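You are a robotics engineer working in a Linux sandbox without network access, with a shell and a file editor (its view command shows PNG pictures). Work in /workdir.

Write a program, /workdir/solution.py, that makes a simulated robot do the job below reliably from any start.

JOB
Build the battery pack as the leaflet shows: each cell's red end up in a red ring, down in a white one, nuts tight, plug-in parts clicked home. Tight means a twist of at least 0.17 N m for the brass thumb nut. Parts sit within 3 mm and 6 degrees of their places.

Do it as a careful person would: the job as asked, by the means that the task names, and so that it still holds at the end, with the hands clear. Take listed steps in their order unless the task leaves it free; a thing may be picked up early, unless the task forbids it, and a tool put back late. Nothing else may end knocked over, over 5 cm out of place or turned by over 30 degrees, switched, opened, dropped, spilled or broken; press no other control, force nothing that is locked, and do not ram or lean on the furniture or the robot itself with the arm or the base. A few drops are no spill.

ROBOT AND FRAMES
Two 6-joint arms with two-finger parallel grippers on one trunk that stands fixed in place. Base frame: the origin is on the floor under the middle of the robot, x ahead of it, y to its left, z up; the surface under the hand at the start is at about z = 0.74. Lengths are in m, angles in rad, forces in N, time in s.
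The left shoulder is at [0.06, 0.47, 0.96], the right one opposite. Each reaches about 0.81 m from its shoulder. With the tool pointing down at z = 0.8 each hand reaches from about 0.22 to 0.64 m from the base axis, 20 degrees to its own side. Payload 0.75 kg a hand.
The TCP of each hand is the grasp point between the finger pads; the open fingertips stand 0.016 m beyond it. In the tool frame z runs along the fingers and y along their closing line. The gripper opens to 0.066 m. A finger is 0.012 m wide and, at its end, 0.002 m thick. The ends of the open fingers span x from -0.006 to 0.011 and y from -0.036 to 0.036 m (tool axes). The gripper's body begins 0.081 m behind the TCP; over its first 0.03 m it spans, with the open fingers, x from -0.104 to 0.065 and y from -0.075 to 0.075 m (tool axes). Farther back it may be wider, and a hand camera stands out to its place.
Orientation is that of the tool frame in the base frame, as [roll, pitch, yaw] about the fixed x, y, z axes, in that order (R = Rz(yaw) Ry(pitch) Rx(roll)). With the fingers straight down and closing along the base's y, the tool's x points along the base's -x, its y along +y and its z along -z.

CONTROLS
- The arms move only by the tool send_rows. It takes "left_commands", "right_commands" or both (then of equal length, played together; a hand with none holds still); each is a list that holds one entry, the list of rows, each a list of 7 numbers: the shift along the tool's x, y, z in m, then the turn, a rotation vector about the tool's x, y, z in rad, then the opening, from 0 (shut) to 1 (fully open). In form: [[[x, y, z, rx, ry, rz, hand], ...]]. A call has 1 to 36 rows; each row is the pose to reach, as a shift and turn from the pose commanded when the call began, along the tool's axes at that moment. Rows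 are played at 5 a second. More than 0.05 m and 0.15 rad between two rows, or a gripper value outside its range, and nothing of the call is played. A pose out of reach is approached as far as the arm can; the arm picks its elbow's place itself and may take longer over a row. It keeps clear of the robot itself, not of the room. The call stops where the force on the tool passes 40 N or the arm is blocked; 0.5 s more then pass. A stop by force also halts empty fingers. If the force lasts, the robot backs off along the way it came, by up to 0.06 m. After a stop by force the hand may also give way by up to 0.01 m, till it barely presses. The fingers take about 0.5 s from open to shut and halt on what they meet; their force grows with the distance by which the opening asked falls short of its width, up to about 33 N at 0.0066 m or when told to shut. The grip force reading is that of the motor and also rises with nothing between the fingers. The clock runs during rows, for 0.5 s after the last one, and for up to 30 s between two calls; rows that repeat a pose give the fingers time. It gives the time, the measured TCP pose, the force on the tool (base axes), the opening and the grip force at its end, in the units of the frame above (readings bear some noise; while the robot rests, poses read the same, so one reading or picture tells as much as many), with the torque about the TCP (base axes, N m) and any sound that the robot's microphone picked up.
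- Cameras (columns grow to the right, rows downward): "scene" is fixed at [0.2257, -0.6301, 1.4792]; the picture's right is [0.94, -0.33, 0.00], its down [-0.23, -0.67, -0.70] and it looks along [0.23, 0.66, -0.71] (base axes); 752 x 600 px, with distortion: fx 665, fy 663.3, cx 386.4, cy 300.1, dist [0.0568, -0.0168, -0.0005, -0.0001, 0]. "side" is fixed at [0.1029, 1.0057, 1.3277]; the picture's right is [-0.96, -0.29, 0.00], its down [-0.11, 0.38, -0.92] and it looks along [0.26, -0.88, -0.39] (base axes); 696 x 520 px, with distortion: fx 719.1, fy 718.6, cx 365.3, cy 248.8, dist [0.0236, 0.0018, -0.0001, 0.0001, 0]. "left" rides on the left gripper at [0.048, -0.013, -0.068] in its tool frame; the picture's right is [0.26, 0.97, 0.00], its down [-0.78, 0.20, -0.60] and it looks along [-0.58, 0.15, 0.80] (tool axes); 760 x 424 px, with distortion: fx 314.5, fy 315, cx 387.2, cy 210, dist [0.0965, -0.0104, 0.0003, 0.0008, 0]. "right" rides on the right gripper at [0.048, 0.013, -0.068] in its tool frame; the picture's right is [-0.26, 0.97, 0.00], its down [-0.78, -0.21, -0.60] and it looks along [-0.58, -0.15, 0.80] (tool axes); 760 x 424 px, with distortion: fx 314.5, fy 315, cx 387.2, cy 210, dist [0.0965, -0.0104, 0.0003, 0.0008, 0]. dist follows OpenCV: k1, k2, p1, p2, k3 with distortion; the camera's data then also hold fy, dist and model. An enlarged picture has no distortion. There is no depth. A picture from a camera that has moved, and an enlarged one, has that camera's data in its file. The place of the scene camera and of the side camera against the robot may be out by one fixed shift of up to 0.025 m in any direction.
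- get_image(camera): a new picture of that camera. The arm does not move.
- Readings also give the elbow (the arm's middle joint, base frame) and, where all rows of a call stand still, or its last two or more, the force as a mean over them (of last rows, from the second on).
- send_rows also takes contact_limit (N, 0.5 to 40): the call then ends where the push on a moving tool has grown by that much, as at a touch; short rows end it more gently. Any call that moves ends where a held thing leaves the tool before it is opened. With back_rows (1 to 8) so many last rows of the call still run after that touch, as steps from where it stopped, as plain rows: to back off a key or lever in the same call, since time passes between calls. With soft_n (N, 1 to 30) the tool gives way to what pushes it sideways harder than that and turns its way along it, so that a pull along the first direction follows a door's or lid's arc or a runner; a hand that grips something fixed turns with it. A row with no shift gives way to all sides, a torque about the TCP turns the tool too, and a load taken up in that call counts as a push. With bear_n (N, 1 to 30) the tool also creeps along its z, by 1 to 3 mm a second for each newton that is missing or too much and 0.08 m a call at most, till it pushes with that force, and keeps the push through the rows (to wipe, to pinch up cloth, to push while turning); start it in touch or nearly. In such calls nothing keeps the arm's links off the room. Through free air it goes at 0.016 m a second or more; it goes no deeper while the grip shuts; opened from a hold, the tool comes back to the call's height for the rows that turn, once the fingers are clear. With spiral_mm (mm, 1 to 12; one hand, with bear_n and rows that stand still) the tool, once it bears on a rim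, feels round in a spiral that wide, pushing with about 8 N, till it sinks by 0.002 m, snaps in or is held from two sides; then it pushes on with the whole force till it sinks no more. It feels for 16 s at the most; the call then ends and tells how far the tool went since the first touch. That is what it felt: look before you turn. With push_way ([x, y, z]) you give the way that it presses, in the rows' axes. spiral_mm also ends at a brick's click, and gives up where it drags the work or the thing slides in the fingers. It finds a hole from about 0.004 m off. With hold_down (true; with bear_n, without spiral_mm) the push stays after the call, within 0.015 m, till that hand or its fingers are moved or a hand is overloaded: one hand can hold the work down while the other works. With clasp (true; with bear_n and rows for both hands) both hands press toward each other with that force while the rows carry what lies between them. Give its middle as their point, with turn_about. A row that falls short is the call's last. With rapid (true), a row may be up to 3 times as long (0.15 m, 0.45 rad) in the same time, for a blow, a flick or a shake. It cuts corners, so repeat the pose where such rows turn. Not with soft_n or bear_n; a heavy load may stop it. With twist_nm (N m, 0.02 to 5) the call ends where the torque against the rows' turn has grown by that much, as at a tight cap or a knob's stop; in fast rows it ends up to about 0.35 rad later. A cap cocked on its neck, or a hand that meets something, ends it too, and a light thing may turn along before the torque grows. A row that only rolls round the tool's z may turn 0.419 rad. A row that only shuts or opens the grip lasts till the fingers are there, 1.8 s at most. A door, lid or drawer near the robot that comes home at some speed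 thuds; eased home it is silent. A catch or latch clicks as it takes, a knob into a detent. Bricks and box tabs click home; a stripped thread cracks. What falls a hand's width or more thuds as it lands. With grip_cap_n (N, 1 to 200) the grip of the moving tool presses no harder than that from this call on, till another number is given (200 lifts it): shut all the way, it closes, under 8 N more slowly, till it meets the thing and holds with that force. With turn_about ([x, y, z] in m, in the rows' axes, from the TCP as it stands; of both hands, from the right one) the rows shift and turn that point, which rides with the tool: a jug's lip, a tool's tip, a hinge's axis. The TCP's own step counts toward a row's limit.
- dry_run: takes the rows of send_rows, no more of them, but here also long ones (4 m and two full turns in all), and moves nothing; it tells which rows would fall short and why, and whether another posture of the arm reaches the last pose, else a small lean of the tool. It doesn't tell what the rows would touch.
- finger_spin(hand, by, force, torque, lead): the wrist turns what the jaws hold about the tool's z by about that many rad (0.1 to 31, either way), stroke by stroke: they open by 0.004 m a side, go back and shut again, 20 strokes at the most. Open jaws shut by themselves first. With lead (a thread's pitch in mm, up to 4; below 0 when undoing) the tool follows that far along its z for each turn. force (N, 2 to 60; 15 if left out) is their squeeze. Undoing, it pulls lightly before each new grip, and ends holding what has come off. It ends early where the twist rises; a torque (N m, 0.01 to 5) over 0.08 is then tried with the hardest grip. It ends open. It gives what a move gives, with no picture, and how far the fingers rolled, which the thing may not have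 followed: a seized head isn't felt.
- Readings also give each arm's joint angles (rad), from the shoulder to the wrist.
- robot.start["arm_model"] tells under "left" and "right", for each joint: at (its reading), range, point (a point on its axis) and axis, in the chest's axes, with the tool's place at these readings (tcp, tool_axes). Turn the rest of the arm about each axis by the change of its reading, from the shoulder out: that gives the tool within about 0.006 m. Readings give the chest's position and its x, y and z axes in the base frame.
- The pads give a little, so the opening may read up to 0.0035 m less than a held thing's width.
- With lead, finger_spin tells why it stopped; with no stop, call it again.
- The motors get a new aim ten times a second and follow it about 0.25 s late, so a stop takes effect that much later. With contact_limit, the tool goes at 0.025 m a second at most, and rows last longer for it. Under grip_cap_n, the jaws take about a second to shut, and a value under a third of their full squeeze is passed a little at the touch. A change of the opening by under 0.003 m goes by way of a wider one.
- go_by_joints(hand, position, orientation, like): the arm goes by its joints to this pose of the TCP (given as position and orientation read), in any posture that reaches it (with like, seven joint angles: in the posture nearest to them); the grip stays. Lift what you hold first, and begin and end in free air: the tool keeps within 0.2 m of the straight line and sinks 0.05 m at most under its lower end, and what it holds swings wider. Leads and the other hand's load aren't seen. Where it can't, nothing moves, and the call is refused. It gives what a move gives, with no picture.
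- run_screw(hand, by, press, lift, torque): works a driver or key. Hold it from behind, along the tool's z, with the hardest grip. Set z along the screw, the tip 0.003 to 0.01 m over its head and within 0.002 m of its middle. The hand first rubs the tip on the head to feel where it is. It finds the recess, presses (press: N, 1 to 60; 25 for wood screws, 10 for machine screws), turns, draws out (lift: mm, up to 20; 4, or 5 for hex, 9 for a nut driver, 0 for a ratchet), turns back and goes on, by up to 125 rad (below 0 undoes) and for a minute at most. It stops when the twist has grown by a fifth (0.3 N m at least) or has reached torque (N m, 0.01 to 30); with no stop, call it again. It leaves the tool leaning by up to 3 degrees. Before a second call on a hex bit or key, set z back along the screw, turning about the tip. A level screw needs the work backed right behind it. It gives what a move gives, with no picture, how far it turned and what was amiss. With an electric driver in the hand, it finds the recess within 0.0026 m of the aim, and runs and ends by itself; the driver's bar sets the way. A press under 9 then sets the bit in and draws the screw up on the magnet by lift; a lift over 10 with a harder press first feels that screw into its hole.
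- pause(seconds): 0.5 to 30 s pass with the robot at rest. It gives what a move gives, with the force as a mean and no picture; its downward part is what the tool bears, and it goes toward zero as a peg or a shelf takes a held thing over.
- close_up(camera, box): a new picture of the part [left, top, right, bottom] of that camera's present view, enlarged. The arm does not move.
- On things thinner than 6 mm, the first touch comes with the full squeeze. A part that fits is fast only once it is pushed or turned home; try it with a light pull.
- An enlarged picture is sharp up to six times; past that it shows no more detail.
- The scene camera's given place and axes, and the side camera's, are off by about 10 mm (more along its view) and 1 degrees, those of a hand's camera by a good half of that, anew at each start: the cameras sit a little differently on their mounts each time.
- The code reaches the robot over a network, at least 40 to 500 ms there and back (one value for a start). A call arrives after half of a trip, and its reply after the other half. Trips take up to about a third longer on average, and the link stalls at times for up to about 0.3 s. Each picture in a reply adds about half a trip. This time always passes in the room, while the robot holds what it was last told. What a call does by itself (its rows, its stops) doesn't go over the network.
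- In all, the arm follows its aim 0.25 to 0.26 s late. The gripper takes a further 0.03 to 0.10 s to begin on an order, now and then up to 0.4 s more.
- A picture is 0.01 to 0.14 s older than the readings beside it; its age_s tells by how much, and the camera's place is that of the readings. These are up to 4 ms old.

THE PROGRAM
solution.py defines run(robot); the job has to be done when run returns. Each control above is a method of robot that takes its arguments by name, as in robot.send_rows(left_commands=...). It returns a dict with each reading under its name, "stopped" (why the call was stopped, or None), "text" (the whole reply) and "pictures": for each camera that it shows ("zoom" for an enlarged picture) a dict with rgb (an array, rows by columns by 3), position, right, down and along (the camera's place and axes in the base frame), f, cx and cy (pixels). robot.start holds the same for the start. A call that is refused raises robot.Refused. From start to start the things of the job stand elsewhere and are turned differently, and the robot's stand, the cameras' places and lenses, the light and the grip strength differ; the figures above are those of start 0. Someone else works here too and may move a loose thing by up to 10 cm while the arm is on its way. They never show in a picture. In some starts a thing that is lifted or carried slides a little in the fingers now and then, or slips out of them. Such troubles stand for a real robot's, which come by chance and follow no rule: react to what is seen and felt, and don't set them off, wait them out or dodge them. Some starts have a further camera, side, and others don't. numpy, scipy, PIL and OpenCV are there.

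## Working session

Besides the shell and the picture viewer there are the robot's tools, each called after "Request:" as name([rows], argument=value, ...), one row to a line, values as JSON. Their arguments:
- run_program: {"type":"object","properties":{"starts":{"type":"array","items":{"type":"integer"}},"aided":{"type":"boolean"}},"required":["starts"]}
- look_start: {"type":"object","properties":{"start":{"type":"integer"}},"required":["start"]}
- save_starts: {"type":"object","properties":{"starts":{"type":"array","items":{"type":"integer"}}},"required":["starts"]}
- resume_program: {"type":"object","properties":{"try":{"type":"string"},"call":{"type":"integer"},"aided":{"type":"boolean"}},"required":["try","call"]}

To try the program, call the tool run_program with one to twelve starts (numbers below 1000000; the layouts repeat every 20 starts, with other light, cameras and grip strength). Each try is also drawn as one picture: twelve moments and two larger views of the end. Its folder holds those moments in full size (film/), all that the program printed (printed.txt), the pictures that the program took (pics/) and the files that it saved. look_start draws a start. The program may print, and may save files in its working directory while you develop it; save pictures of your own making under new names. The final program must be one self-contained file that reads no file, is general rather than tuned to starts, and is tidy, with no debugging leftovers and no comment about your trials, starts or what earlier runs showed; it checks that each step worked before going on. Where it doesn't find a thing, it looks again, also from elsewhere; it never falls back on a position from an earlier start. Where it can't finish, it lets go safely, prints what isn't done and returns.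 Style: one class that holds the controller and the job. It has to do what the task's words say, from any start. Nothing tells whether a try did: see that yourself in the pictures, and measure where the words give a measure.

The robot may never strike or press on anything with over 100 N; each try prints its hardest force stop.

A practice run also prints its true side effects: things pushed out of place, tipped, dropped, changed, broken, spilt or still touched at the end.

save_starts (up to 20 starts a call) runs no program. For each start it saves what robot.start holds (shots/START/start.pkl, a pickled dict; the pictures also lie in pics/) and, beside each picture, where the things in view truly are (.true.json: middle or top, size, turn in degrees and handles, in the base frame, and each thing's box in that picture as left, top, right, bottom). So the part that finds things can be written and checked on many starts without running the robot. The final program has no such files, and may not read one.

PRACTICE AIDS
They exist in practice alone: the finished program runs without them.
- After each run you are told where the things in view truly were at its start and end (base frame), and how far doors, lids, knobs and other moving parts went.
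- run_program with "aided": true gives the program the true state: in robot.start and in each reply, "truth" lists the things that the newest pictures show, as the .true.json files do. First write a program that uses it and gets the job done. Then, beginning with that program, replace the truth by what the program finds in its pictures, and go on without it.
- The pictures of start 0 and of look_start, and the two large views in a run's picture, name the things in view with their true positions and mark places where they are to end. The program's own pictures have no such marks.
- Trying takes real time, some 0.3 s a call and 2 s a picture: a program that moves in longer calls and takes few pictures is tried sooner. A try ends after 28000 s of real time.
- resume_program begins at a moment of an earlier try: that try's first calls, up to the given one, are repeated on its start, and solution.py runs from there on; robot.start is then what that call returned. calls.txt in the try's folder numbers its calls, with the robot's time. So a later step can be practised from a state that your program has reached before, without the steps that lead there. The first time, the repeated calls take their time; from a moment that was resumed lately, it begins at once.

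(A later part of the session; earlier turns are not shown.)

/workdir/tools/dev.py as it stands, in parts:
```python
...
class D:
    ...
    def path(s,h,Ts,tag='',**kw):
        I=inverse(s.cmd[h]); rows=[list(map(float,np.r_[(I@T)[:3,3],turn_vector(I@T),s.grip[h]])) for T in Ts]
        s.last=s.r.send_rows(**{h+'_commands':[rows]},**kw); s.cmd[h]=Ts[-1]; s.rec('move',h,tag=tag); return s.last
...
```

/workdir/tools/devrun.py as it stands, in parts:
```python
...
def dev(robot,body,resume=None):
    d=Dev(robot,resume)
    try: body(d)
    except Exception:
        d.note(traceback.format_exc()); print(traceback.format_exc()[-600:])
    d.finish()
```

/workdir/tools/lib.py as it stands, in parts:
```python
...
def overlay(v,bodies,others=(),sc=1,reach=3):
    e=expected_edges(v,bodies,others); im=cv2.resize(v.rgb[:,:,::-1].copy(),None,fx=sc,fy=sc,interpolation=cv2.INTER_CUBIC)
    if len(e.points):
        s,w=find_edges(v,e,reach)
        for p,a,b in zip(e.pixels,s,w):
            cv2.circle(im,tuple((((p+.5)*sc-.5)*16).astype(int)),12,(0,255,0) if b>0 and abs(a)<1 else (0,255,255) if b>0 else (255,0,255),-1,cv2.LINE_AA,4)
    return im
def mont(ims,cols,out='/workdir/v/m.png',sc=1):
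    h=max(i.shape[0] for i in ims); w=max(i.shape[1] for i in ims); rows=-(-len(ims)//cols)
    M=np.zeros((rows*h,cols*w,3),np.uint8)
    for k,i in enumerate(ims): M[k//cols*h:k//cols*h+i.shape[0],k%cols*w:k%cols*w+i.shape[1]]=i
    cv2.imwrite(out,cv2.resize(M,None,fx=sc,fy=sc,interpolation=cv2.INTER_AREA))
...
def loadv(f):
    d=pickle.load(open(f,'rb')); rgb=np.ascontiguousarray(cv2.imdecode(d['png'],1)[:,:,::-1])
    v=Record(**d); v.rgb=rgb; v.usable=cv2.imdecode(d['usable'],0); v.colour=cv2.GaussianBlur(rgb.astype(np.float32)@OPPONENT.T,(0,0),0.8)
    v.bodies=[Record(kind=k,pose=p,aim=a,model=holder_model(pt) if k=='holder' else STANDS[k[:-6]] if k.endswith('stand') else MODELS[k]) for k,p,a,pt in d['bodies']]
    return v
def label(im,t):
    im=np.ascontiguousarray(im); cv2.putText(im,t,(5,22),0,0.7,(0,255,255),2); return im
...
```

Request:
run_program(starts=[2,3,4])

```text
start 2: the program ran to its end; ended at 134 s after 71 calls; force stops 0; side effects: pack cell is still touched; picture: runs/017_start2/film.png
truly, at the start (base frame, m): teal lithium cell middle [0.375, 0.245, 0.757], turned 90.0 degrees; teal lithium cell middle [0.375, 0.195, 0.757], turned 90.0 degrees; teal lithium cell middle [0.375, 0.145, 0.757], turned 90.0 degrees; teal lithium cell middle [0.375, 0.095, 0.757], turned 90.0 degrees; teal lithium cell middle [0.475, 0.245, 0.757], turned 90.0 degrees; teal lithium cell middle [0.475, 0.195, 0.757], turned 90.0 degrees; teal lithium cell middle [0.475, 0.145, 0.757], turned 90.0 degrees; teal lithium cell middle [0.475, 0.095, 0.757], turned 90.0 degrees; cell spacer grid middle [0.365, -0.272, 0.769], turned -90.0 degrees; copper contact plate middle [0.585, 0.225, 0.756], turned -90.0 degrees; copper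 contact plate middle [0.585, 0.14, 0.756], turned -90.0 degrees; battery pack cover middle [0.46, -0.272, 0.767], turned -90.0 degrees; brass thumb nut middle [0.555, 0.078, 0.754], turned 90.0 degrees; brass thumb nut middle [0.61, 0.078, 0.754], turned 90.0 degrees; green temperature probe middle [0.57, -0.262, 0.772], turned -90.0 degrees; blue blade fuse middle [0.57, -0.21, 0.761], turned -90.0 degrees
truly, at the end (base frame, m): teal lithium cell middle [0.375, 0.245, 0.757], turned 90.0 degrees; teal lithium cell middle [0.375, 0.195, 0.757], turned 90.0 degrees; teal lithium cell middle [0.375, 0.145, 0.757], turned 90.0 degrees; teal lithium cell middle [0.522, -0.006, 0.868], turned 137.0 degrees; teal lithium cell middle [0.475, 0.245, 0.757], turned 90.0 degrees; teal lithium cell middle [0.475, 0.195, 0.757], turned 90.0 degrees; teal lithium cell middle [0.475, 0.145, 0.757], turned 90.0 degrees; teal lithium cell middle [0.475, 0.095, 0.757], turned 90.0 degrees; cell spacer grid middle [0.365, -0.272, 0.769], turned -90.0 degrees; copper contact plate middle [0.585, 0.225, 0.756], turned -90.0 degrees; copper contact plate middle [0.585, 0.14, 0.756], turned -90.0 degrees; battery pack cover middle [0.46, -0.272, 0.767], turned -90.0 degrees; brass thumb nut middle [0.555, 0.078, 0.754], turned 90.0 degrees; brass thumb nut middle [0.61, 0.078, 0.754], turned 90.0 degrees; green temperature probe middle [0.57, -0.262, 0.772], turned -90.0 degrees; blue blade fuse middle [0.57, -0.21, 0.761], turned -90.0 degrees
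 recent call last):
  File "<string>", line 48, in dev
  File "solution.py", line 5, in body
    d.fill(s); d.checkpoint('seat%d'%k)
    ~~~~~~^^^
  File "all.py", line 1434, in fill
    self.insert(arm, seat)
    ~~~~~~~~~~~^^^^^^^^^^^
  File "all.py", line 1399, in insert
    goal = self.line_up(arm, target)
  File "all.py", line 1388, in line_up
    return self.sight_pack(view, target[:3, 3]) @ target @ inverse(arm.grip)
           ~~~~~~~~~~~~~~~^^^^^^^^^^^^^^^^^^^^^
  File "all.py", line 1377, in sight_pack
    raise RuntimeError("the pack is not seen")
RuntimeError: the pack is not seen

start 3: the program ran to its end; ended at 122 s after 59 calls; force stops 0; side effects: pack cell is still touched; picture: runs/017_start3/film.png
truly, at the start (base frame, m): teal lithium cell middle [0.375, 0.245, 0.757], turned 90.0 degrees; teal lithium cell middle [0.375, 0.195, 0.757], turned 90.0 degrees; teal lithium cell middle [0.375, 0.145, 0.757], turned 90.0 degrees; teal lithium cell middle [0.375, 0.095, 0.757], turned 90.0 degrees; teal lithium cell middle [0.475, 0.245, 0.757], turned 90.0 degrees; teal lithium cell middle [0.475, 0.195, 0.757], turned 90.0 degrees; teal lithium cell middle [0.475, 0.145, 0.757], turned 90.0 degrees; teal lithium cell middle [0.475, 0.095, 0.757], turned 90.0 degrees; cell spacer grid middle [0.365, -0.272, 0.769], turned -90.0 degrees; copper contact plate middle [0.585, 0.225, 0.756], turned -90.0 degrees; copper contact plate middle [0.585, 0.14, 0.756], turned -90.0 degrees; battery pack cover middle [0.46, -0.272, 0.767], turned -90.0 degrees; brass thumb nut middle [0.555, 0.078, 0.754], turned 90.0 degrees; brass thumb nut middle [0.61, 0.078, 0.754], turned 90.0 degrees; green temperature probe middle [0.57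, -0.262, 0.772], turned -90.0 degrees; blue blade fuse middle [0.57, -0.21, 0.761], turned -90.0 degrees
truly, at the end (base frame, m): teal lithium cell middle [0.375, 0.245, 0.757], turned 90.0 degrees; teal lithium cell middle [0.375, 0.195, 0.757], turned 90.0 degrees; teal lithium cell middle [0.375, 0.145, 0.757], turned 90.0 degrees; teal lithium cell middle [0.382, 0.001, 0.858], turned 175.0 degrees; teal lithium cell middle [0.475, 0.245, 0.757], turned 90.0 degrees; teal lithium cell middle [0.475, 0.195, 0.757], turned 90.0 degrees; teal lithium cell middle [0.475, 0.145, 0.757], turned 90.0 degrees; teal lithium cell middle [0.475, 0.095, 0.757], turned 90.0 degrees; cell spacer grid middle [0.365, -0.272, 0.769], turned -90.0 degrees; copper contact plate middle [0.585, 0.225, 0.756], turned -90.0 degrees; copper contact plate middle [0.585, 0.14, 0.756], turned -90.0 degrees; battery pack cover middle [0.46, -0.272, 0.767], turned -90.0 degrees; brass thumb nut middle [0.555, 0.078, 0.754], turned 90.0 degrees; brass thumb nut middle [0.61, 0.078, 0.754], turned 90.0 degrees; green temperature probe middle [0.57, -0.262, 0.772], turned -90.0 degrees; blue blade fuse middle [0.57, -0.21, 0.761], turned -90.0 degrees
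Traceback (most recent call last):
  File "<string>", line 48, in dev
  File "solution.py", line 5, in body
    d.fill(s); d.checkpoint('seat%d'%k)
    ~~~~~~^^^
  File "all.py", line 1433, in fill
    arm = self.fetch(seat)
  File "all.py", line 1305, in fetch
    return self.hand_over(seat) if seat.kind == "cell" else hold.arm
           ~~~~~~~~~~~~~~^^^^^^
  File "all.py", line 1341, in hand_over
    raise RuntimeError("the cell is not seen in the left hand")
RuntimeError: the cell is not seen in the left hand

start 4: the program ran to its end; ended at 833 s after 474 calls; force stops 0; side effects: pack link is still touched; picture: runs/017_start4/film.png
truly, at the start (base frame, m): teal lithium cell middle [0.375, 0.245, 0.757], turned 90.0 degrees; teal lithium cell middle [0.375, 0.195, 0.757], turned 90.0 degrees; teal lithium cell middle [0.375, 0.145, 0.757], turned 90.0 degrees; teal lithium cell middle [0.375, 0.095, 0.757], turned 90.0 degrees; teal lithium cell middle [0.475, 0.245, 0.757], turned 90.0 degrees; teal lithium cell middle [0.475, 0.195, 0.757], turned 90.0 degrees; teal lithium cell middle [0.475, 0.145, 0.757], turned 90.0 degrees; teal lithium cell middle [0.475, 0.095, 0.757], turned 90.0 degrees; cell spacer grid middle [0.365, -0.272, 0.769], turned -90.0 degrees; copper contact plate middle [0.585, 0.225, 0.756], turned -90.0 degrees; copper contact plate middle [0.585, 0.14, 0.756], turned -90.0 degrees; battery pack cover middle [0.46, -0.272, 0.767], turned -90.0 degrees; brass thumb nut middle [0.555, 0.078, 0.754], turned 90.0 degrees; brass thumb nut middle [0.61, 0.078, 0.754], turned 90.0 degrees; green temperature probe middle [0.57, -0.262, 0.772], turned -90.0 degrees; blue blade fuse middle [0.57, -0.21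, 0.761], turned -90.0 degrees
truly, at the end (base frame, m): teal lithium cell middle [0.488, -0.067, 0.791], turned 134.0 degrees; teal lithium cell middle [0.488, -0.033, 0.791], turned 148.0 degrees; teal lithium cell middle [0.488, -0.006, 0.791], turned -44.0 degrees; teal lithium cell middle [0.522, -0.007, 0.791], turned 151.0 degrees; teal lithium cell middle [0.488, -0.093, 0.791], turned 179.0 degrees; teal lithium cell middle [0.522, -0.093, 0.791], turned -29.0 degrees; teal lithium cell middle [0.522, -0.067, 0.791], turned 136.0 degrees; teal lithium cell middle [0.522, -0.032, 0.791], turned -46.0 degrees; cell spacer grid middle [0.505, -0.049, 0.821], turned 90.0 degrees; copper contact plate middle [0.502, -0.082, 0.849], turned 90.0 degrees; copper contact plate middle [0.505, -0.02, 0.831], turned -90.0 degrees; battery pack cover middle [0.46, -0.272, 0.767], turned -90.0 degrees; brass thumb nut middle [0.555, 0.078, 0.754], turned 90.0 degrees; brass thumb nut middle [0.61, 0.078, 0.754], turned 90.0 degrees; green temperature probe middle [0.57, -0.262, 0.772], turned -90.0 degrees; blue blade fuse middle [0.57, -0.21, 0.761], turned -90.0 degrees
 recent call last):
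  File "<string>", line 48, in dev
  File "solution.py", line 5, in body
    d.fill(s); d.checkpoint('seat%d'%k)
    ~~~~~~^^^
  File "all.py", line 1434, in fill
    self.insert(arm, seat)
    ~~~~~~~~~~~^^^^^^^^^^^
  File "all.py", line 1405, in insert
    goal = self.line_up(arm, target)
  File "all.py", line 1388, in line_up
    return self.sight_pack(view, target[:3, 3]) @ target @ inverse(arm.grip)
           ~~~~~~~~~~~~~~~^^^^^^^^^^^^^^^^^^^^^
  File "all.py", line 1377, in sight_pack
    raise RuntimeError("the pack is not seen")
RuntimeError: the pack is not seen
```

```bash
cd /workdir; sed -i 's/print(traceback.format_exc()\[-600:\])/print(traceback.format_exc().splitlines()[-1])/' tools/devrun.py; for s in 2 3; do grep -v '^  \|^$' runs/017_start$s/log.txt | tail -12 | cut -c1-170; done; grep -n 'SEAT\|CHECKP' runs/017_start4/log.txt | cut -c1-100 | tail -8; sed -n '/SEAT grid/,$p' runs/017_start4/log.txt | grep -v '^  ' | cut -c1-170
```

```text
61 t114 red end 1 -1.0
62 t116   step right 25.0 [ -0.2 -18.9  11.2   0.    0.1  -0.2] [-4.8, -4.9, 2.3]
63 t117   step right 11.97 [ -1.5 -10.    2.7  -0.1   0.2  -0. ] [-4.9, -5.2, 2.7]
64 t118   step right 9.0 [ 0.7 -1.3 -0.1  0.1 -0.1  0. ] [-4.9, -5.5, 2.8]
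65 t119   step right 2.0 [ 0.5  1.6 -0.5  0.1 -0.1 -0.1] [-3.7, -4.8, 2.2]
66 t121 gripped cell 17.0
71 t134 fit v0071 cell 0.84 93 [ 1.   0.3 -0.9  0.1 -0.2  0. ] [0.1 0.1 0.1 0.2 0.2 1.5]
71 t134 grip [11.1  0.  14.3] [28.6 -0.  49.7]
71 t134 pack v0071 0.0 0 [ 0.  -0.7 -0.   0.   0.   0. ] [1.5 1.5 1.5 0.3 0.3 0.3]
71 t134 Traceback (most recent call last):
RuntimeError: the pack is not seen
71 t134 CHECKPOINT end time 134.1 real 158 cpu 24
48 t97 red end [ 1.  0. -0.]
48 t97 hold cell left {'merit': 1, 'width': 0.01825}
50 t99 fit v0050 cell 0.64 82 [ 0.5 -0.  -0.2 -0.   0.6  0. ] [0.1 0.  0.3 0.7 0.5 0.1]
51 t102   step left 20.86 [ 0.3 -1.  18.  -0.1  0.2 -0. ] [-7.3, 7.0, 3.3]
52 t103   step left 9.93 [-0.7  1.2  7.5  0.1  0.2 -0.1] [2.3, -0.9, 3.7]
53 t104   step left 6.0 [-1.5  2.  -0.3  0.4  0.4 -0.1] [-1.9, 2.8, 3.8]
54 t106 gripped cell 17.0
55 t109 tilt 30.0
59 t121 fit v0059 cell 0.43 44 [-0.3  1.5 -0.  -1.   0.2  0.1] [0.1 0.7 0.1 0.4 1.7 2.5]
59 t121 Traceback (most recent call last):
RuntimeError: the cell is not seen in the left hand
59 t121 CHECKPOINT end time 121.3 real 138 cpu 23
364:347 t614 SEAT cell [ 43.  -17.   42.8] 1.0
405:389 t682 CHECKPOINT seat7 time 681.6 real 738 cpu 48
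406:389 t682 SEAT grid [ 0.  0. 62.] 1.0
434:419 t735 CHECKPOINT seat8 time 735.3 real 806 cpu 51
435:419 t735 SEAT plate [-30.   0.  13.] 1.0
463:444 t774 CHECKPOINT seat9 time 773.8 real 856 cpu 54
464:444 t774 SEAT plate [30.  0. 13.] 1.0
510:474 t832 CHECKPOINT end time 832.5 real 917 cpu 62
389 t682 SEAT grid [ 0.  0. 62.] 1.0
389 t682 hold grid right {'merit': np.float64(0.40112574430123576), 'cost': np.float64(0.4756883023045702), 'width': 0.059000000000000004, 'tilt': np.float64(0.5759586531
392 t692 fit v0392 grid 0.93 290 [-0.5  0.3  0.3 -0.   0.2  0. ] [0.  0.1 0.1 0.1 0.2 0.1]
393 t694   step right 23.5 [ 0.8 -0.3 19.9  0.2 -0.3 -0.2] [1.6, 2.1, 3.0]
394 t695   step right 10.94 [-0.8 -0.4  8.6 -0.2 -0.2 -0.1] [-0.1, 0.4, 2.0]
395 t696   step right 6.0 [-2.  -1.3  1.  -0.5  0.3 -0.1] [-4.0, -3.7, 3.7]
396 t698 gripped grid 58.6
400 t710 fit v0400 grid 0.74 260 [ 0.6 -1.   0.5 -0.1 -0.   0.1] [0.  0.1 0.1 0.1 0.1 0.1]
400 t710 grip [ 3.6  0.1 -1. ] [-31.4  -0.1 -47.9]
400 t710 pack v0400 0.82 42 [ 0.   0.6 -0.4 -0.   0.   0.1] [0.3 0.4 0.4 0.3 0.2 0.2]
402 t715   step right 13.32 [-1.7  0.6 12.1  0.3 -0.1  0. ] [0.7, 0.9, 2.9]
403 t716   step right 6.66 [-0.9 -0.9  3.3  0.2  0.2 -0. ] [-2.4, -2.2, 2.3]
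404 t717   step right 2.5 [-0.  -0.7  0.8  0.2  0.1 -0.1] [-0.6, -1.7, 1.8]
404 t717 entry
405 t718   step right 2.63 [ 0.1  0.3  2.9  0.1 -0.1 -0. ] [-1.8, -1.3, 2.1]
406 t720   step right 2.5 [ 0.4  0.6  0.7  0.1 -0.3  0.1] [-0.8, -0.8, 2.8]
406 t720 entered
407 t721   step right 6.0 [-0.   0.4 36.5  0.2 -0.4  0.2] [0.9, 1.4, 2.5]
408 t722   step right 6.0 [ 0.1  0.8 30.   0.2 -0.3  0.3] [0.8, -0.7, 2.4]
409 t723   step right 6.0 [-0.3  0.5 23.5  0.1  0.1 -0.1] [1.7, -0.2, 1.9]
410 t724   step right 6.0 [-0.4  0.6 18.9  0.2  0.1 -0.1] [1.9, 1.8, 3.6]
411 t725   step right 6.0 [-0.1  0.4 12.   0.2  0.2  0. ] [1.9, 1.3, 2.9]
412 t727   step right 6.0 [-0.1  0.2  5.2  0.  -0.3 -0.3] [2.0, 2.0, 2.5]
413 t728   step right 3.0 [-0.3  0.4  2.9  0.1 -0.5 -0.1] [3.5, 3.0, 2.9]
414 t729   step right 2.92 [-0.2  0.3  2.4  0.2 -0.1 -0. ] [-9.9, -6.1, 6.8]
415 t730   step right 2.44 [ 0.   0.4  2.4  0.3 -0.1  0. ] [-6.4, -3.0, 6.9]
419 t735 pack v0419 0.73 493 [-0.4  0.3 -0.4  0.2 -0.1  0.1] [0.1 0.1 0.2 0.1 0.1 0.1]
419 t735 fit v0419 grid 0.88 229 [-0.  -0.4  0.4 -0.1 -0.2 -0. ] [0.2 0.2 0.2 0.1 0.2 0.1]
419 t735 CHECKPOINT seat8 time 735.3 real 806 cpu 51
419 t735 SEAT plate [-30.   0.  13.] 1.0
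419 t735 hold plate left {'merit': np.float64(-0.16683626909113008), 'cost': np.float64(0.4764174017705599), 'width': 0.010400000000000001, 'tilt': np.float64(0.680678408
422 t744 fit v0422 plate 0.87 166 [-0.   0.   0.2 -0.2 -0.1  0.2] [0.1 0.  0.1 0.1 0.1 0.1]
423 t746   step left 20.2 [ 1.1 -1.1 16.2 -0.3 -0.1  0.2] [-7.9, 6.4, 4.2]
424 t747   step left 8.9 [ 0.7 -0.1  5.5 -0.  -0.   0.1] [-7.0, 5.3, 4.1]
425 t748   step left 5.5 [ 0.5  0.2  0.2  0.2 -0.  -0.2] [-7.1, 5.9, 4.7]
426 t750 gripped plate 10.2
429 t756 fit v0429 plate 0.81 105 [ 0.2  0.3 -0.7  0.3  0.   0.2] [0.1 0.1 0.1 0.2 0.2 0.2]
429 t756 grip [-0.4 -0.  11.3] [-36.1  -0.1 -44.5]
429 t756 pack v0429 0.72 333 [ 0.1  0.3 -0.5  0.1 -0.1 -0.1] [0.1 0.1 0.1 0.1 0.1 0.1]
430 t757   step left 10.0 [ 1.9  0.   8.8 -0.4  0.   0.3] [1.3, -2.6, 1.8]
431 t759   step left 8.82 [ 1.4  0.9  0.6  0.   0.  -0. ] [1.2, -2.9, 2.9]
432 t759 fit v0432 plate 0.79 103 [-0.  -0.  -0.   0.  -0.1 -0. ] [0.1 0.1 0.1 0.2 0.2 0.1]
432 t759 grip [-0.4 -0.  11.3] [-36.   -0.1 -44.6]
432 t759 pack v0432 0.5 206 [ 0.2  0.7 -0.3  0.  -0.1 -0.2] [0.1 0.1 0.1 0.1 0.2 0.1]
433 t760   step left 7.15 [0.3 0.9 4.9 0.2 0.2 0.1] [0.3, -0.6, 2.6]
434 t762   step left 2.67 [-0.2  0.5  3.8  0.1  0.1  0.2] [1.6, -3.3, 2.4]
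435 t763   step left 2.5 [-0.3 -0.8  2.1 -0.1  0.  -0. ] [1.4, -2.1, 2.6]
436 t764   step left 2.09 [-0.7 -0.6 -0.2 -0.1  0.  -0.1] [0.7, -2.7, 2.6]
436 t764 entry
437 t765   step left 2.5 [-0.2  0.4 -0.2  0.3 -0.1 -0.3] [-2.6, 3.6, 1.3]
437 t765 entered
438 t766   step left 3.73 [-0.4  0.9  3.2  0.3 -0.1  0. ] [-3.6, 5.9, 2.4]
439 t768   step left 3.0 [ 0.3 -0.5  1.8 -0.1 -0.2 -0.3] [-2.8, 4.9, 4.1]
440 t769   step left 2.0 [ 0.6 -1.2  1.6 -0.2 -0.5 -0.3] [3.9, -7.9, 5.3]
441 t770   step left 2.0 [ 0.8 -1.1  1.6 -0.2 -0.3  0.1] [-8.8, 13.8, 5.5]
444 t774 pack v0444 0.52 98 [ 0.3  0.5 -0.6 -0.4 -0.2  0.1] [0.1 0.1 0.1 0.1 0.2 0.2]
444 t774 fit v0444 plate 0.86 161 [-0.1 -0.2  0.6  0.3  0.5  0.3] [0.1 0.  0.1 0.1 0.1 0.1]
444 t774 CHECKPOINT seat9 time 773.8 real 856 cpu 54
444 t774 SEAT plate [30.  0. 13.] 1.0
444 t774 hold plate left {'merit': np.float64(0.7370304162555856), 'cost': np.float64(0.21905094280716647), 'width': 0.010400000000000001, 'tilt': np.float64(0.3141592653
446 t784 fit v0446 plate 0.93 188 [ 0.1 -0.   0.  -0.5 -0.1  0. ] [0.1 0.  0.1 0.2 0.2 0.1]
447 t786   step left 25.0 [-0.  -1.3 23.8 -0.   0.2  0.2] [-10.9, 5.0, 3.3]
448 t787   step left 13.07 [ 0.3 -0.8 10.6  0.3 -0.1 -0.5] [3.0, -1.3, 3.2]
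449 t788   step left 6.0 [-0.1  0.3  3.8  0.3 -0.1 -0.1] [3.0, -1.1, 3.9]
450 t789   step left 3.83 [-0.6 -0.1 -1.   0.2 -0.1  0.1] [2.3, -1.7, 3.3]
451 t791 gripped plate 10.2
454 t797 fit v0454 plate 0.72 76 [-0.4  0.  -0.4 -0.1 -0.1  0.2] [0.  0.1 0.1 0.2 0.2 0.2]
454 t797 grip [-8.   0.   8.7] [-17.6  -0.2 -54.5]
455 t799   step left 23.73 [ 2.2 -1.9 20.5 -0.3 -0.5  0.1] [-7.3, 8.5, 0.7]
456 t800   step left 11.3 [-1.8  1.5  8.1  0.1  0.2 -0.1] [1.5, -2.2, 1.8]
457 t801   step left 4.43 [-2.7  2.6  2.4  0.5  0.6 -0.1] [-5.1, 5.0, 2.8]
458 t802   step left 2.41 [-0.2  0.8  1.9  0.  -0.   0.1] [-3.5, 4.3, 4.7]
459 t804   step left 2.0 [ 0.8 -1.2  2.4 -0.6 -0.3 -0. ] [-1.3, 2.8, 5.4]
461 t808 hold plate right {'merit': np.float64(0.739132552839114), 'cost': np.float64(0.19730499443577876), 'width': 0.010400000000000001, 'tilt': np.float64(0.2617993877
464 t816 fit v0464 plate 0.93 199 [-0.8 -0.1 -0.4  0.5  0.5  0.1] [0.  0.1 0.2 0.3 0.2 0.1]
465 t818   step right 21.2 [ 0.8  1.5 16.1 -0.  -0.1  0.1] [-0.2, 0.0, 3.6]
466 t819   step right 8.86 [-0.   0.4  5.9 -0.2  0.1 -0.2] [1.5, 1.4, 2.7]
467 t821   step right 5.86 [-0.2 -0.3 -1.7 -0.5  0.2 -0.2] [-1.7, -0.7, 3.3]
468 t822 gripped plate 10.2
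471 t829 fit v0471 plate 0.65 68 [ 0.6  0.3  0.1  0.1 -0.1 -0.2] [0.1 0.1 0.1 0.3 0.2 0.2]
471 t829 grip [-9.4 -0.   7.6] [-14.3   0.2 -55.5]
471 t829 pack v0471 0.57 257 [ 0.   0.6 -0.9  0.1 -0.2 -0.1] [0.1 0.1 0.1 0.1 0.2 0.1]
472 t831   step right 10.0 [-1.8 -1.   5.7 -0.   0.1 -0.2] [-0.4, -0.6, 2.4]
473 t832   step right 5.7 [-2.3 -1.7 -2.1 -0.5  0.5 -0. ] [-7.9, -7.5, -0.2]
474 t832 fit v0474 plate 0.56 58 [-0.   0.   0.   0.1  0.  -0. ] [0.1 0.  0.1 0.3 0.1 0.2]
474 t832 grip [-9.3 -0.   7.5] [-14.3   0.2 -55.5]
474 t832 pack v0474 0.39 130 [ 0.   0.6 -0.7  0.2 -0.1  0. ] [0.1 0.  0.1 0.1 0.2 0.1]
474 t832 Traceback (most recent call last):
RuntimeError: the pack is not seen

474 t832 CHECKPOINT end time 832.5 real 917 cpu 62
```

```bash
cd /workdir; cat > tools/show.py <<'E'
exec(open('/workdir/tools/lib.py').read())
# show.py run cols scale v1 v2:kind run/v3:kind ...
ims=[]
for a in sys.argv[4:]:
    r=sys.argv[1]
    if '/' in a: r,a=a.split('/')
    run=glob.glob('/workdir/runs/%s'%r)[0] if os.path.isdir('/workdir/runs/'+r) else glob.glob('/workdir/runs/%s*'%r)[0]
    n,_,kind=a.partition(':')
    v=loadv('%s/v%04d.pkl'%(run,int(n)))
    if kind:
        bs=[b for b in v.bodies if b.kind in kind.split(',') or kind=='all']; im=overlay(v,bs,[b for b in v.bodies if not any(b is c for c in bs)])
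    else: im=v.rgb[:,:,::-1].copy()
    ims.append(label(im,n))
mont(ims,int(sys.argv[2]),sc=float(sys.argv[3]))
E
python3 tools/show.py 017_start4 2 0.9 017_start2/71:all 017_start3/59:cell 474:all 432:all
```

```text
(no output)
```

View /workdir/v/m.png

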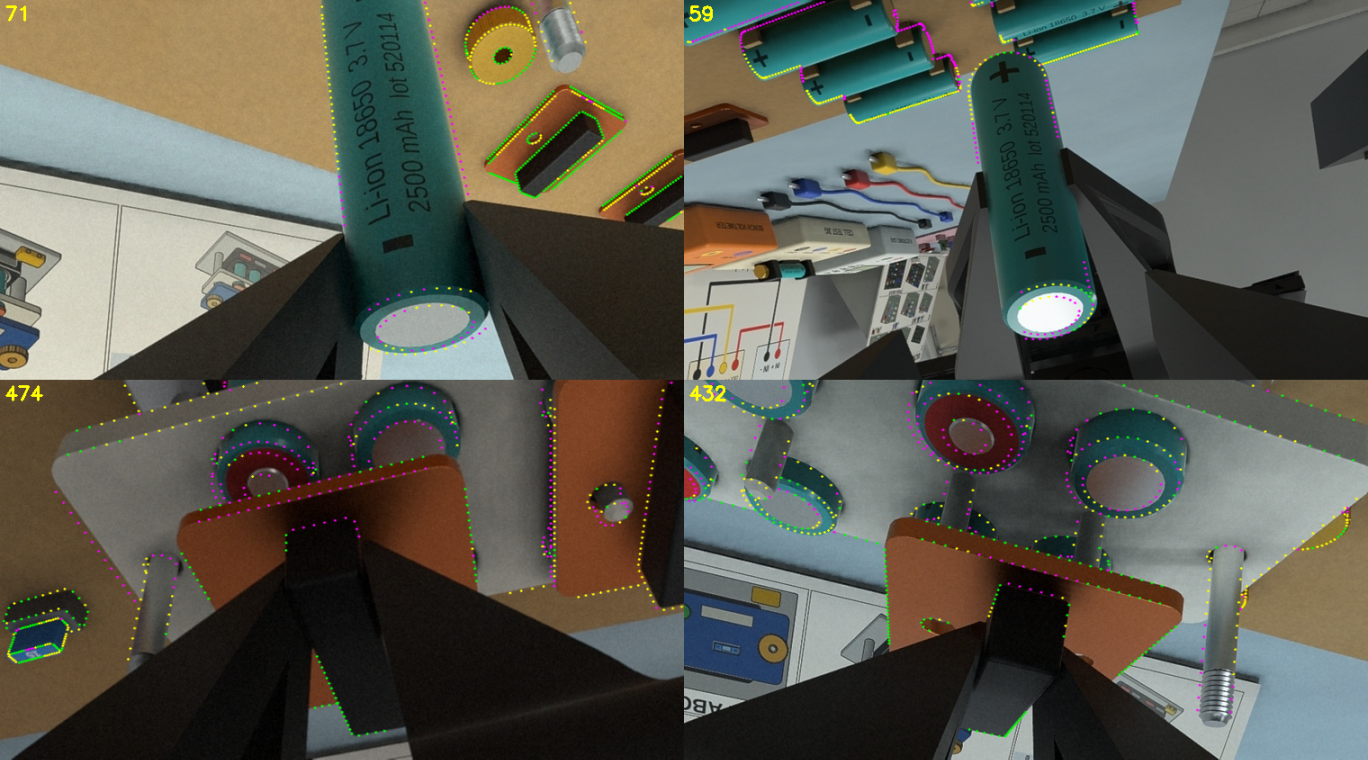

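```bash
cd /workdir; sed -n '/SEAT cell/,/SEAT grid/p' runs/017_start4/log.txt | grep -v '  step' | grep -v 'hold cell\|CHECKP' | cut -c1-130 | awk '{ if ($3=="fit"||$3=="pack") {sub(/\] \[.*/,"]")}; print }' | head -120
```

```text
49 t93 SEAT cell [-43.   17.   42.8] -1.0
51 t96 fit v0051 cell 0.67 90 [-1.   0.2  1.2  0.   0.1 -0.1]
51 t96 red end [ 1. -0. -0.]
53 t98 fit v0053 cell 0.72 92 [ 0.6 -0.1 -0.4  0.   0.6  0.1]
58 t105 gripped cell 17.0
59 t107 tilt 30.0
63 t119 fit v0063 cell 0.66 58 [ 0.   0.9 -1.7  0.8 -0.4 -0.2]
63 t119 red end 1 -1.0
67 t125 gripped cell 17.0
72 t137 fit v0072 cell 0.76 97 [ 1.2  1.3 -0.8  0.4 -0.2 -0. ]
72 t137 grip [10.1  0.2 16.5] [28.3  0.1 49.8]
72 t137 pack v0072 0.76 70 [-0.   0.1 -0.4 -0.2  0.2 -0. ]
76 t142 fit v0076 cell 0.66 83 [ 0.3  0.4 -0.3 -0.4  0.4 -0. ]
76 t142 grip [10.   0.2 17. ] [28.8  0.2 49.5]
76 t142 pack v0076 0.84 151 [-0.2  0.2  0.  -0.   0.1  0.1]
79 t145 entry
81 t148 entered
90 t159 pack v0090 0.91 169 [-0.2 -0.2  0.2 -0.1  0.1  0. ]
90 t159 fit v0090 cell 0.75 85 [ 0.2  0.3  0.4  0.5 -0.5 -0. ]
90 t159 SEAT cell [-17.   17.   42.8] 1.0
93 t166 fit v0093 cell 0.62 78 [-1.  -0.3  0.9  0.   0.1  0.1]
93 t166 red end [ 1. -0. -0.]
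95 t173 fit v0095 cell 0.64 83 [ 0.6  0.  -0.3 -0.  -0.5  0.1]
99 t179 gripped cell 17.0
100 t181 tilt 25.0
105 t200 fit v0105 cell 0.61 60 [-0.7  0.9  0.9  0.5 -0.1 -0. ]
105 t200 red end 1 1.0
109 t205 gripped cell 17.0
114 t218 fit v0114 cell 0.84 112 [ 1.7  0.9 -0.8 -0.  -0.1 -0. ]
114 t218 grip [ 8.1  0.1 16.8] [-24.2  -0.  -51.9]
114 t218 pack v0114 0.84 237 [-0.1  0.3 -0.  -0.1  0.2  0.1]
119 t224 fit v0119 cell 0.77 104 [-0.1 -0.   0.  -0.1  0.1  0. ]
119 t224 grip [ 8.2  0.1 16.7] [-24.4  -0.  -51.8]
119 t224 pack v0119 0.87 343 [-0.2  0.1  0.1 -0.   0.   0. ]
123 t229 entry
124 t230 entered
133 t242 pack v0133 0.84 327 [-0.   0.1  0.1 -0.   0.   0. ]
133 t242 fit v0133 cell 0.72 93 [-0.1 -0.1 -0.2  0.3 -0.3  0. ]
133 t242 SEAT cell [-43.  -17.   42.8] -1.0
136 t248 fit v0136 cell 0.7 97 [-3.3  0.4  1.3 -0.  -0.3 -0.1]
136 t248 red end [-1.  0. -0.]
138 t255 fit v0138 cell 0.79 100 [ 0.9 -0.2 -0.8 -0.  -0.7  0.1]
142 t261 gripped cell 17.0
143 t263 tilt 25.0
148 t281 fit v0148 cell 0.54 45 [ 0.   0.   0.   1.1 -0.4 -0.2]
148 t281 red end 1 -1.0
152 t287 gripped cell 17.0
157 t299 fit v0157 cell 0.67 73 [ 1.4  1.1 -0.8  0.2  0.1 -0. ]
157 t299 grip [ 7.5  0.1 17.8] [24.  -0.1 52. ]
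157 t299 pack v0157 0.83 342 [-0.3  0.6 -0.2 -0.1  0.  -0. ]
163 t306 fit v0163 cell 0.52 56 [-0.6 -0.4  0.4  0.3 -0.1  0. ]
163 t306 grip [ 7.8  0.3 17.2] [23.8  0.1 52.1]
163 t306 pack v0163 0.87 405 [-0.3  0.2  0.1 -0.1 -0.1 -0. ]
166 t310 entry
169 t314 entered
178 t325 pack v0178 0.86 405 [-0.   0.3  0.2 -0.1 -0.1 -0. ]
178 t325 fit v0178 cell 0.6 63 [-0.3 -0.2  0.8  0.2  0.   0. ]
178 t325 SEAT cell [17.  17.  42.8] -1.0
181 t331 fit v0181 cell 0.66 84 [-0.6  0.5  1.2  0.   0.1  0. ]
181 t331 red end [ 1. -0. -0.]
183 t333 fit v0183 cell 0.66 84 [ 0.5 -0.2 -0.5  0.   0.6  0. ]
188 t340 gripped cell 17.0
189 t342 tilt 20.0
193 t353 fit v0193 cell 0.45 38 [-0.8 -0.1 -0.4  0.7 -0.1 -0. ]
193 t353 red end 1 -1.0
197 t359 gripped cell 17.0
202 t372 fit v0202 cell 0.72 92 [ 1.9  0.6 -1.   0.1 -0.   0. ]
202 t372 grip [ 7.3  0.3 17.8] [19.7  0.2 53.8]
202 t372 pack v0202 0.84 480 [ 0.1  0.5  0.  -0.   0.2  0.1]
206 t376 fit v0206 cell 0.67 83 [ 0.1  0.1 -0.1 -0.1  0.3 -0. ]
206 t376 grip [ 7.4  0.3 17.9] [19.9  0.3 53.7]
206 t376 pack v0206 0.8 478 [-0.   0.4 -0.2  0.   0.   0. ]
209 t381 entry
211 t383 entered
220 t394 pack v0220 0.81 413 [-0.3  0.2  0.   0.   0.1  0. ]
220 t394 fit v0220 cell 0.73 80 [-0.4 -0.2  0.4 -0.1  0.2 -0. ]
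220 t394 SEAT cell [-17.  -17.   42.8] 1.0
222 t397 fit v0222 cell 0.8 108 [-0.4  0.1  0.9  0.   0.2 -0.1]
222 t397 red end [-1.  0.  0.]
224 t399 fit v0224 cell 0.77 99 [ 0.3  0.2 -0.2  0.   0.3  0.1]
228 t404 gripped cell 17.0
229 t406 tilt 20.0
234 t422 fit v0234 cell 0.55 56 [-0.9  0.8 -1.1  0.5 -0.3 -0.2]
234 t422 red end 1 1.0
239 t429 gripped cell 17.0
244 t442 fit v0244 cell 0.61 68 [ 1.1  1.3 -0.8  0.2  0.3  0. ]
244 t442 grip [ 8.   0.3 17.8] [-19.8  -0.4 -53.8]
244 t442 pack v0244 0.83 454 [ 0.2  0.6 -0.2 -0.1  0.1  0. ]
248 t446 fit v0248 cell 0.63 56 [-0.3 -0.4  0.4  0.2 -0.2  0. ]
248 t446 grip [ 8.2  0.3 17.2] [-19.5  -0.3 -53.9]
248 t446 pack v0248 0.8 469 [ 0.1  0.4  0.1 -0.  -0.  -0. ]
252 t451 entry
254 t454 entered
263 t465 pack v0263 0.77 480 [ 0.   0.4  0.2 -0.  -0.  -0. ]
263 t465 fit v0263 cell 0.69 81 [-0.7 -0.5  0.5  0.   0.1 -0. ]
263 t465 SEAT cell [43.  17.  42.8] 1.0
266 t471 fit v0266 cell 0.75 104 [-0.5 -0.   1.   0.   0.3 -0.3]
266 t471 red end [ 1. -0. -0.]
268 t478 fit v0268 cell 0.71 95 [ 0.8  0.  -0.2 -0.  -0.5  0.1]
273 t486 gripped cell 17.0
274 t488 tilt 15.0
279 t505 fit v0279 cell 0.68 66 [-1.1 -0.1 -0.1  0.7 -0.2 -0.1]
279 t505 red end 1 1.0
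283 t511 gripped cell 17.0
288 t523 fit v0288 cell 0.76 96 [ 1.5  1.1 -0.8 -0.   0.1 -0. ]
288 t523 grip [ 5.2  0.1 18.6] [-15.3   0.1 -55.2]
288 t523 pack v0288 0.79 665 [-0.   0.5 -0.2  0.   0.2 -0. ]
293 t529 fit v0293 cell 0.63 60 [ 0.   0.  -0.1 -0.1  0.1  0. ]
293 t529 grip [ 5.2  0.1 18.7] [-15.4   0.1 -55.2]
293 t529 pack v0293 0.8 444 [ 0.1  0.7 -0.9  0.2  0.1  0. ]
296 t534 entry
296 t534 entered
305 t545 pack v0305 0.71 363 [-0.1  0.3 -0.   0.1  0.  -0. ]
305 t545 fit v0305 cell 0.83 78 [-0.2 -0.1  0.2  0.2 -0.1  0. ]
305 t545 SEAT cell [ 17.  -17.   42.8] -1.0
307 t547 fit v0307 cell 0.69 94 [-1.   0.   1.4  0.   0.2 -0.2]
307 t547 red end [ 1. -0. -0.]
309 t549 fit v0309 cell 0.74 94 [ 0.6  0.1 -0.5  0.   0.5  0.1]
314 t556 gripped cell 17.0
315 t558 tilt 15.0
```

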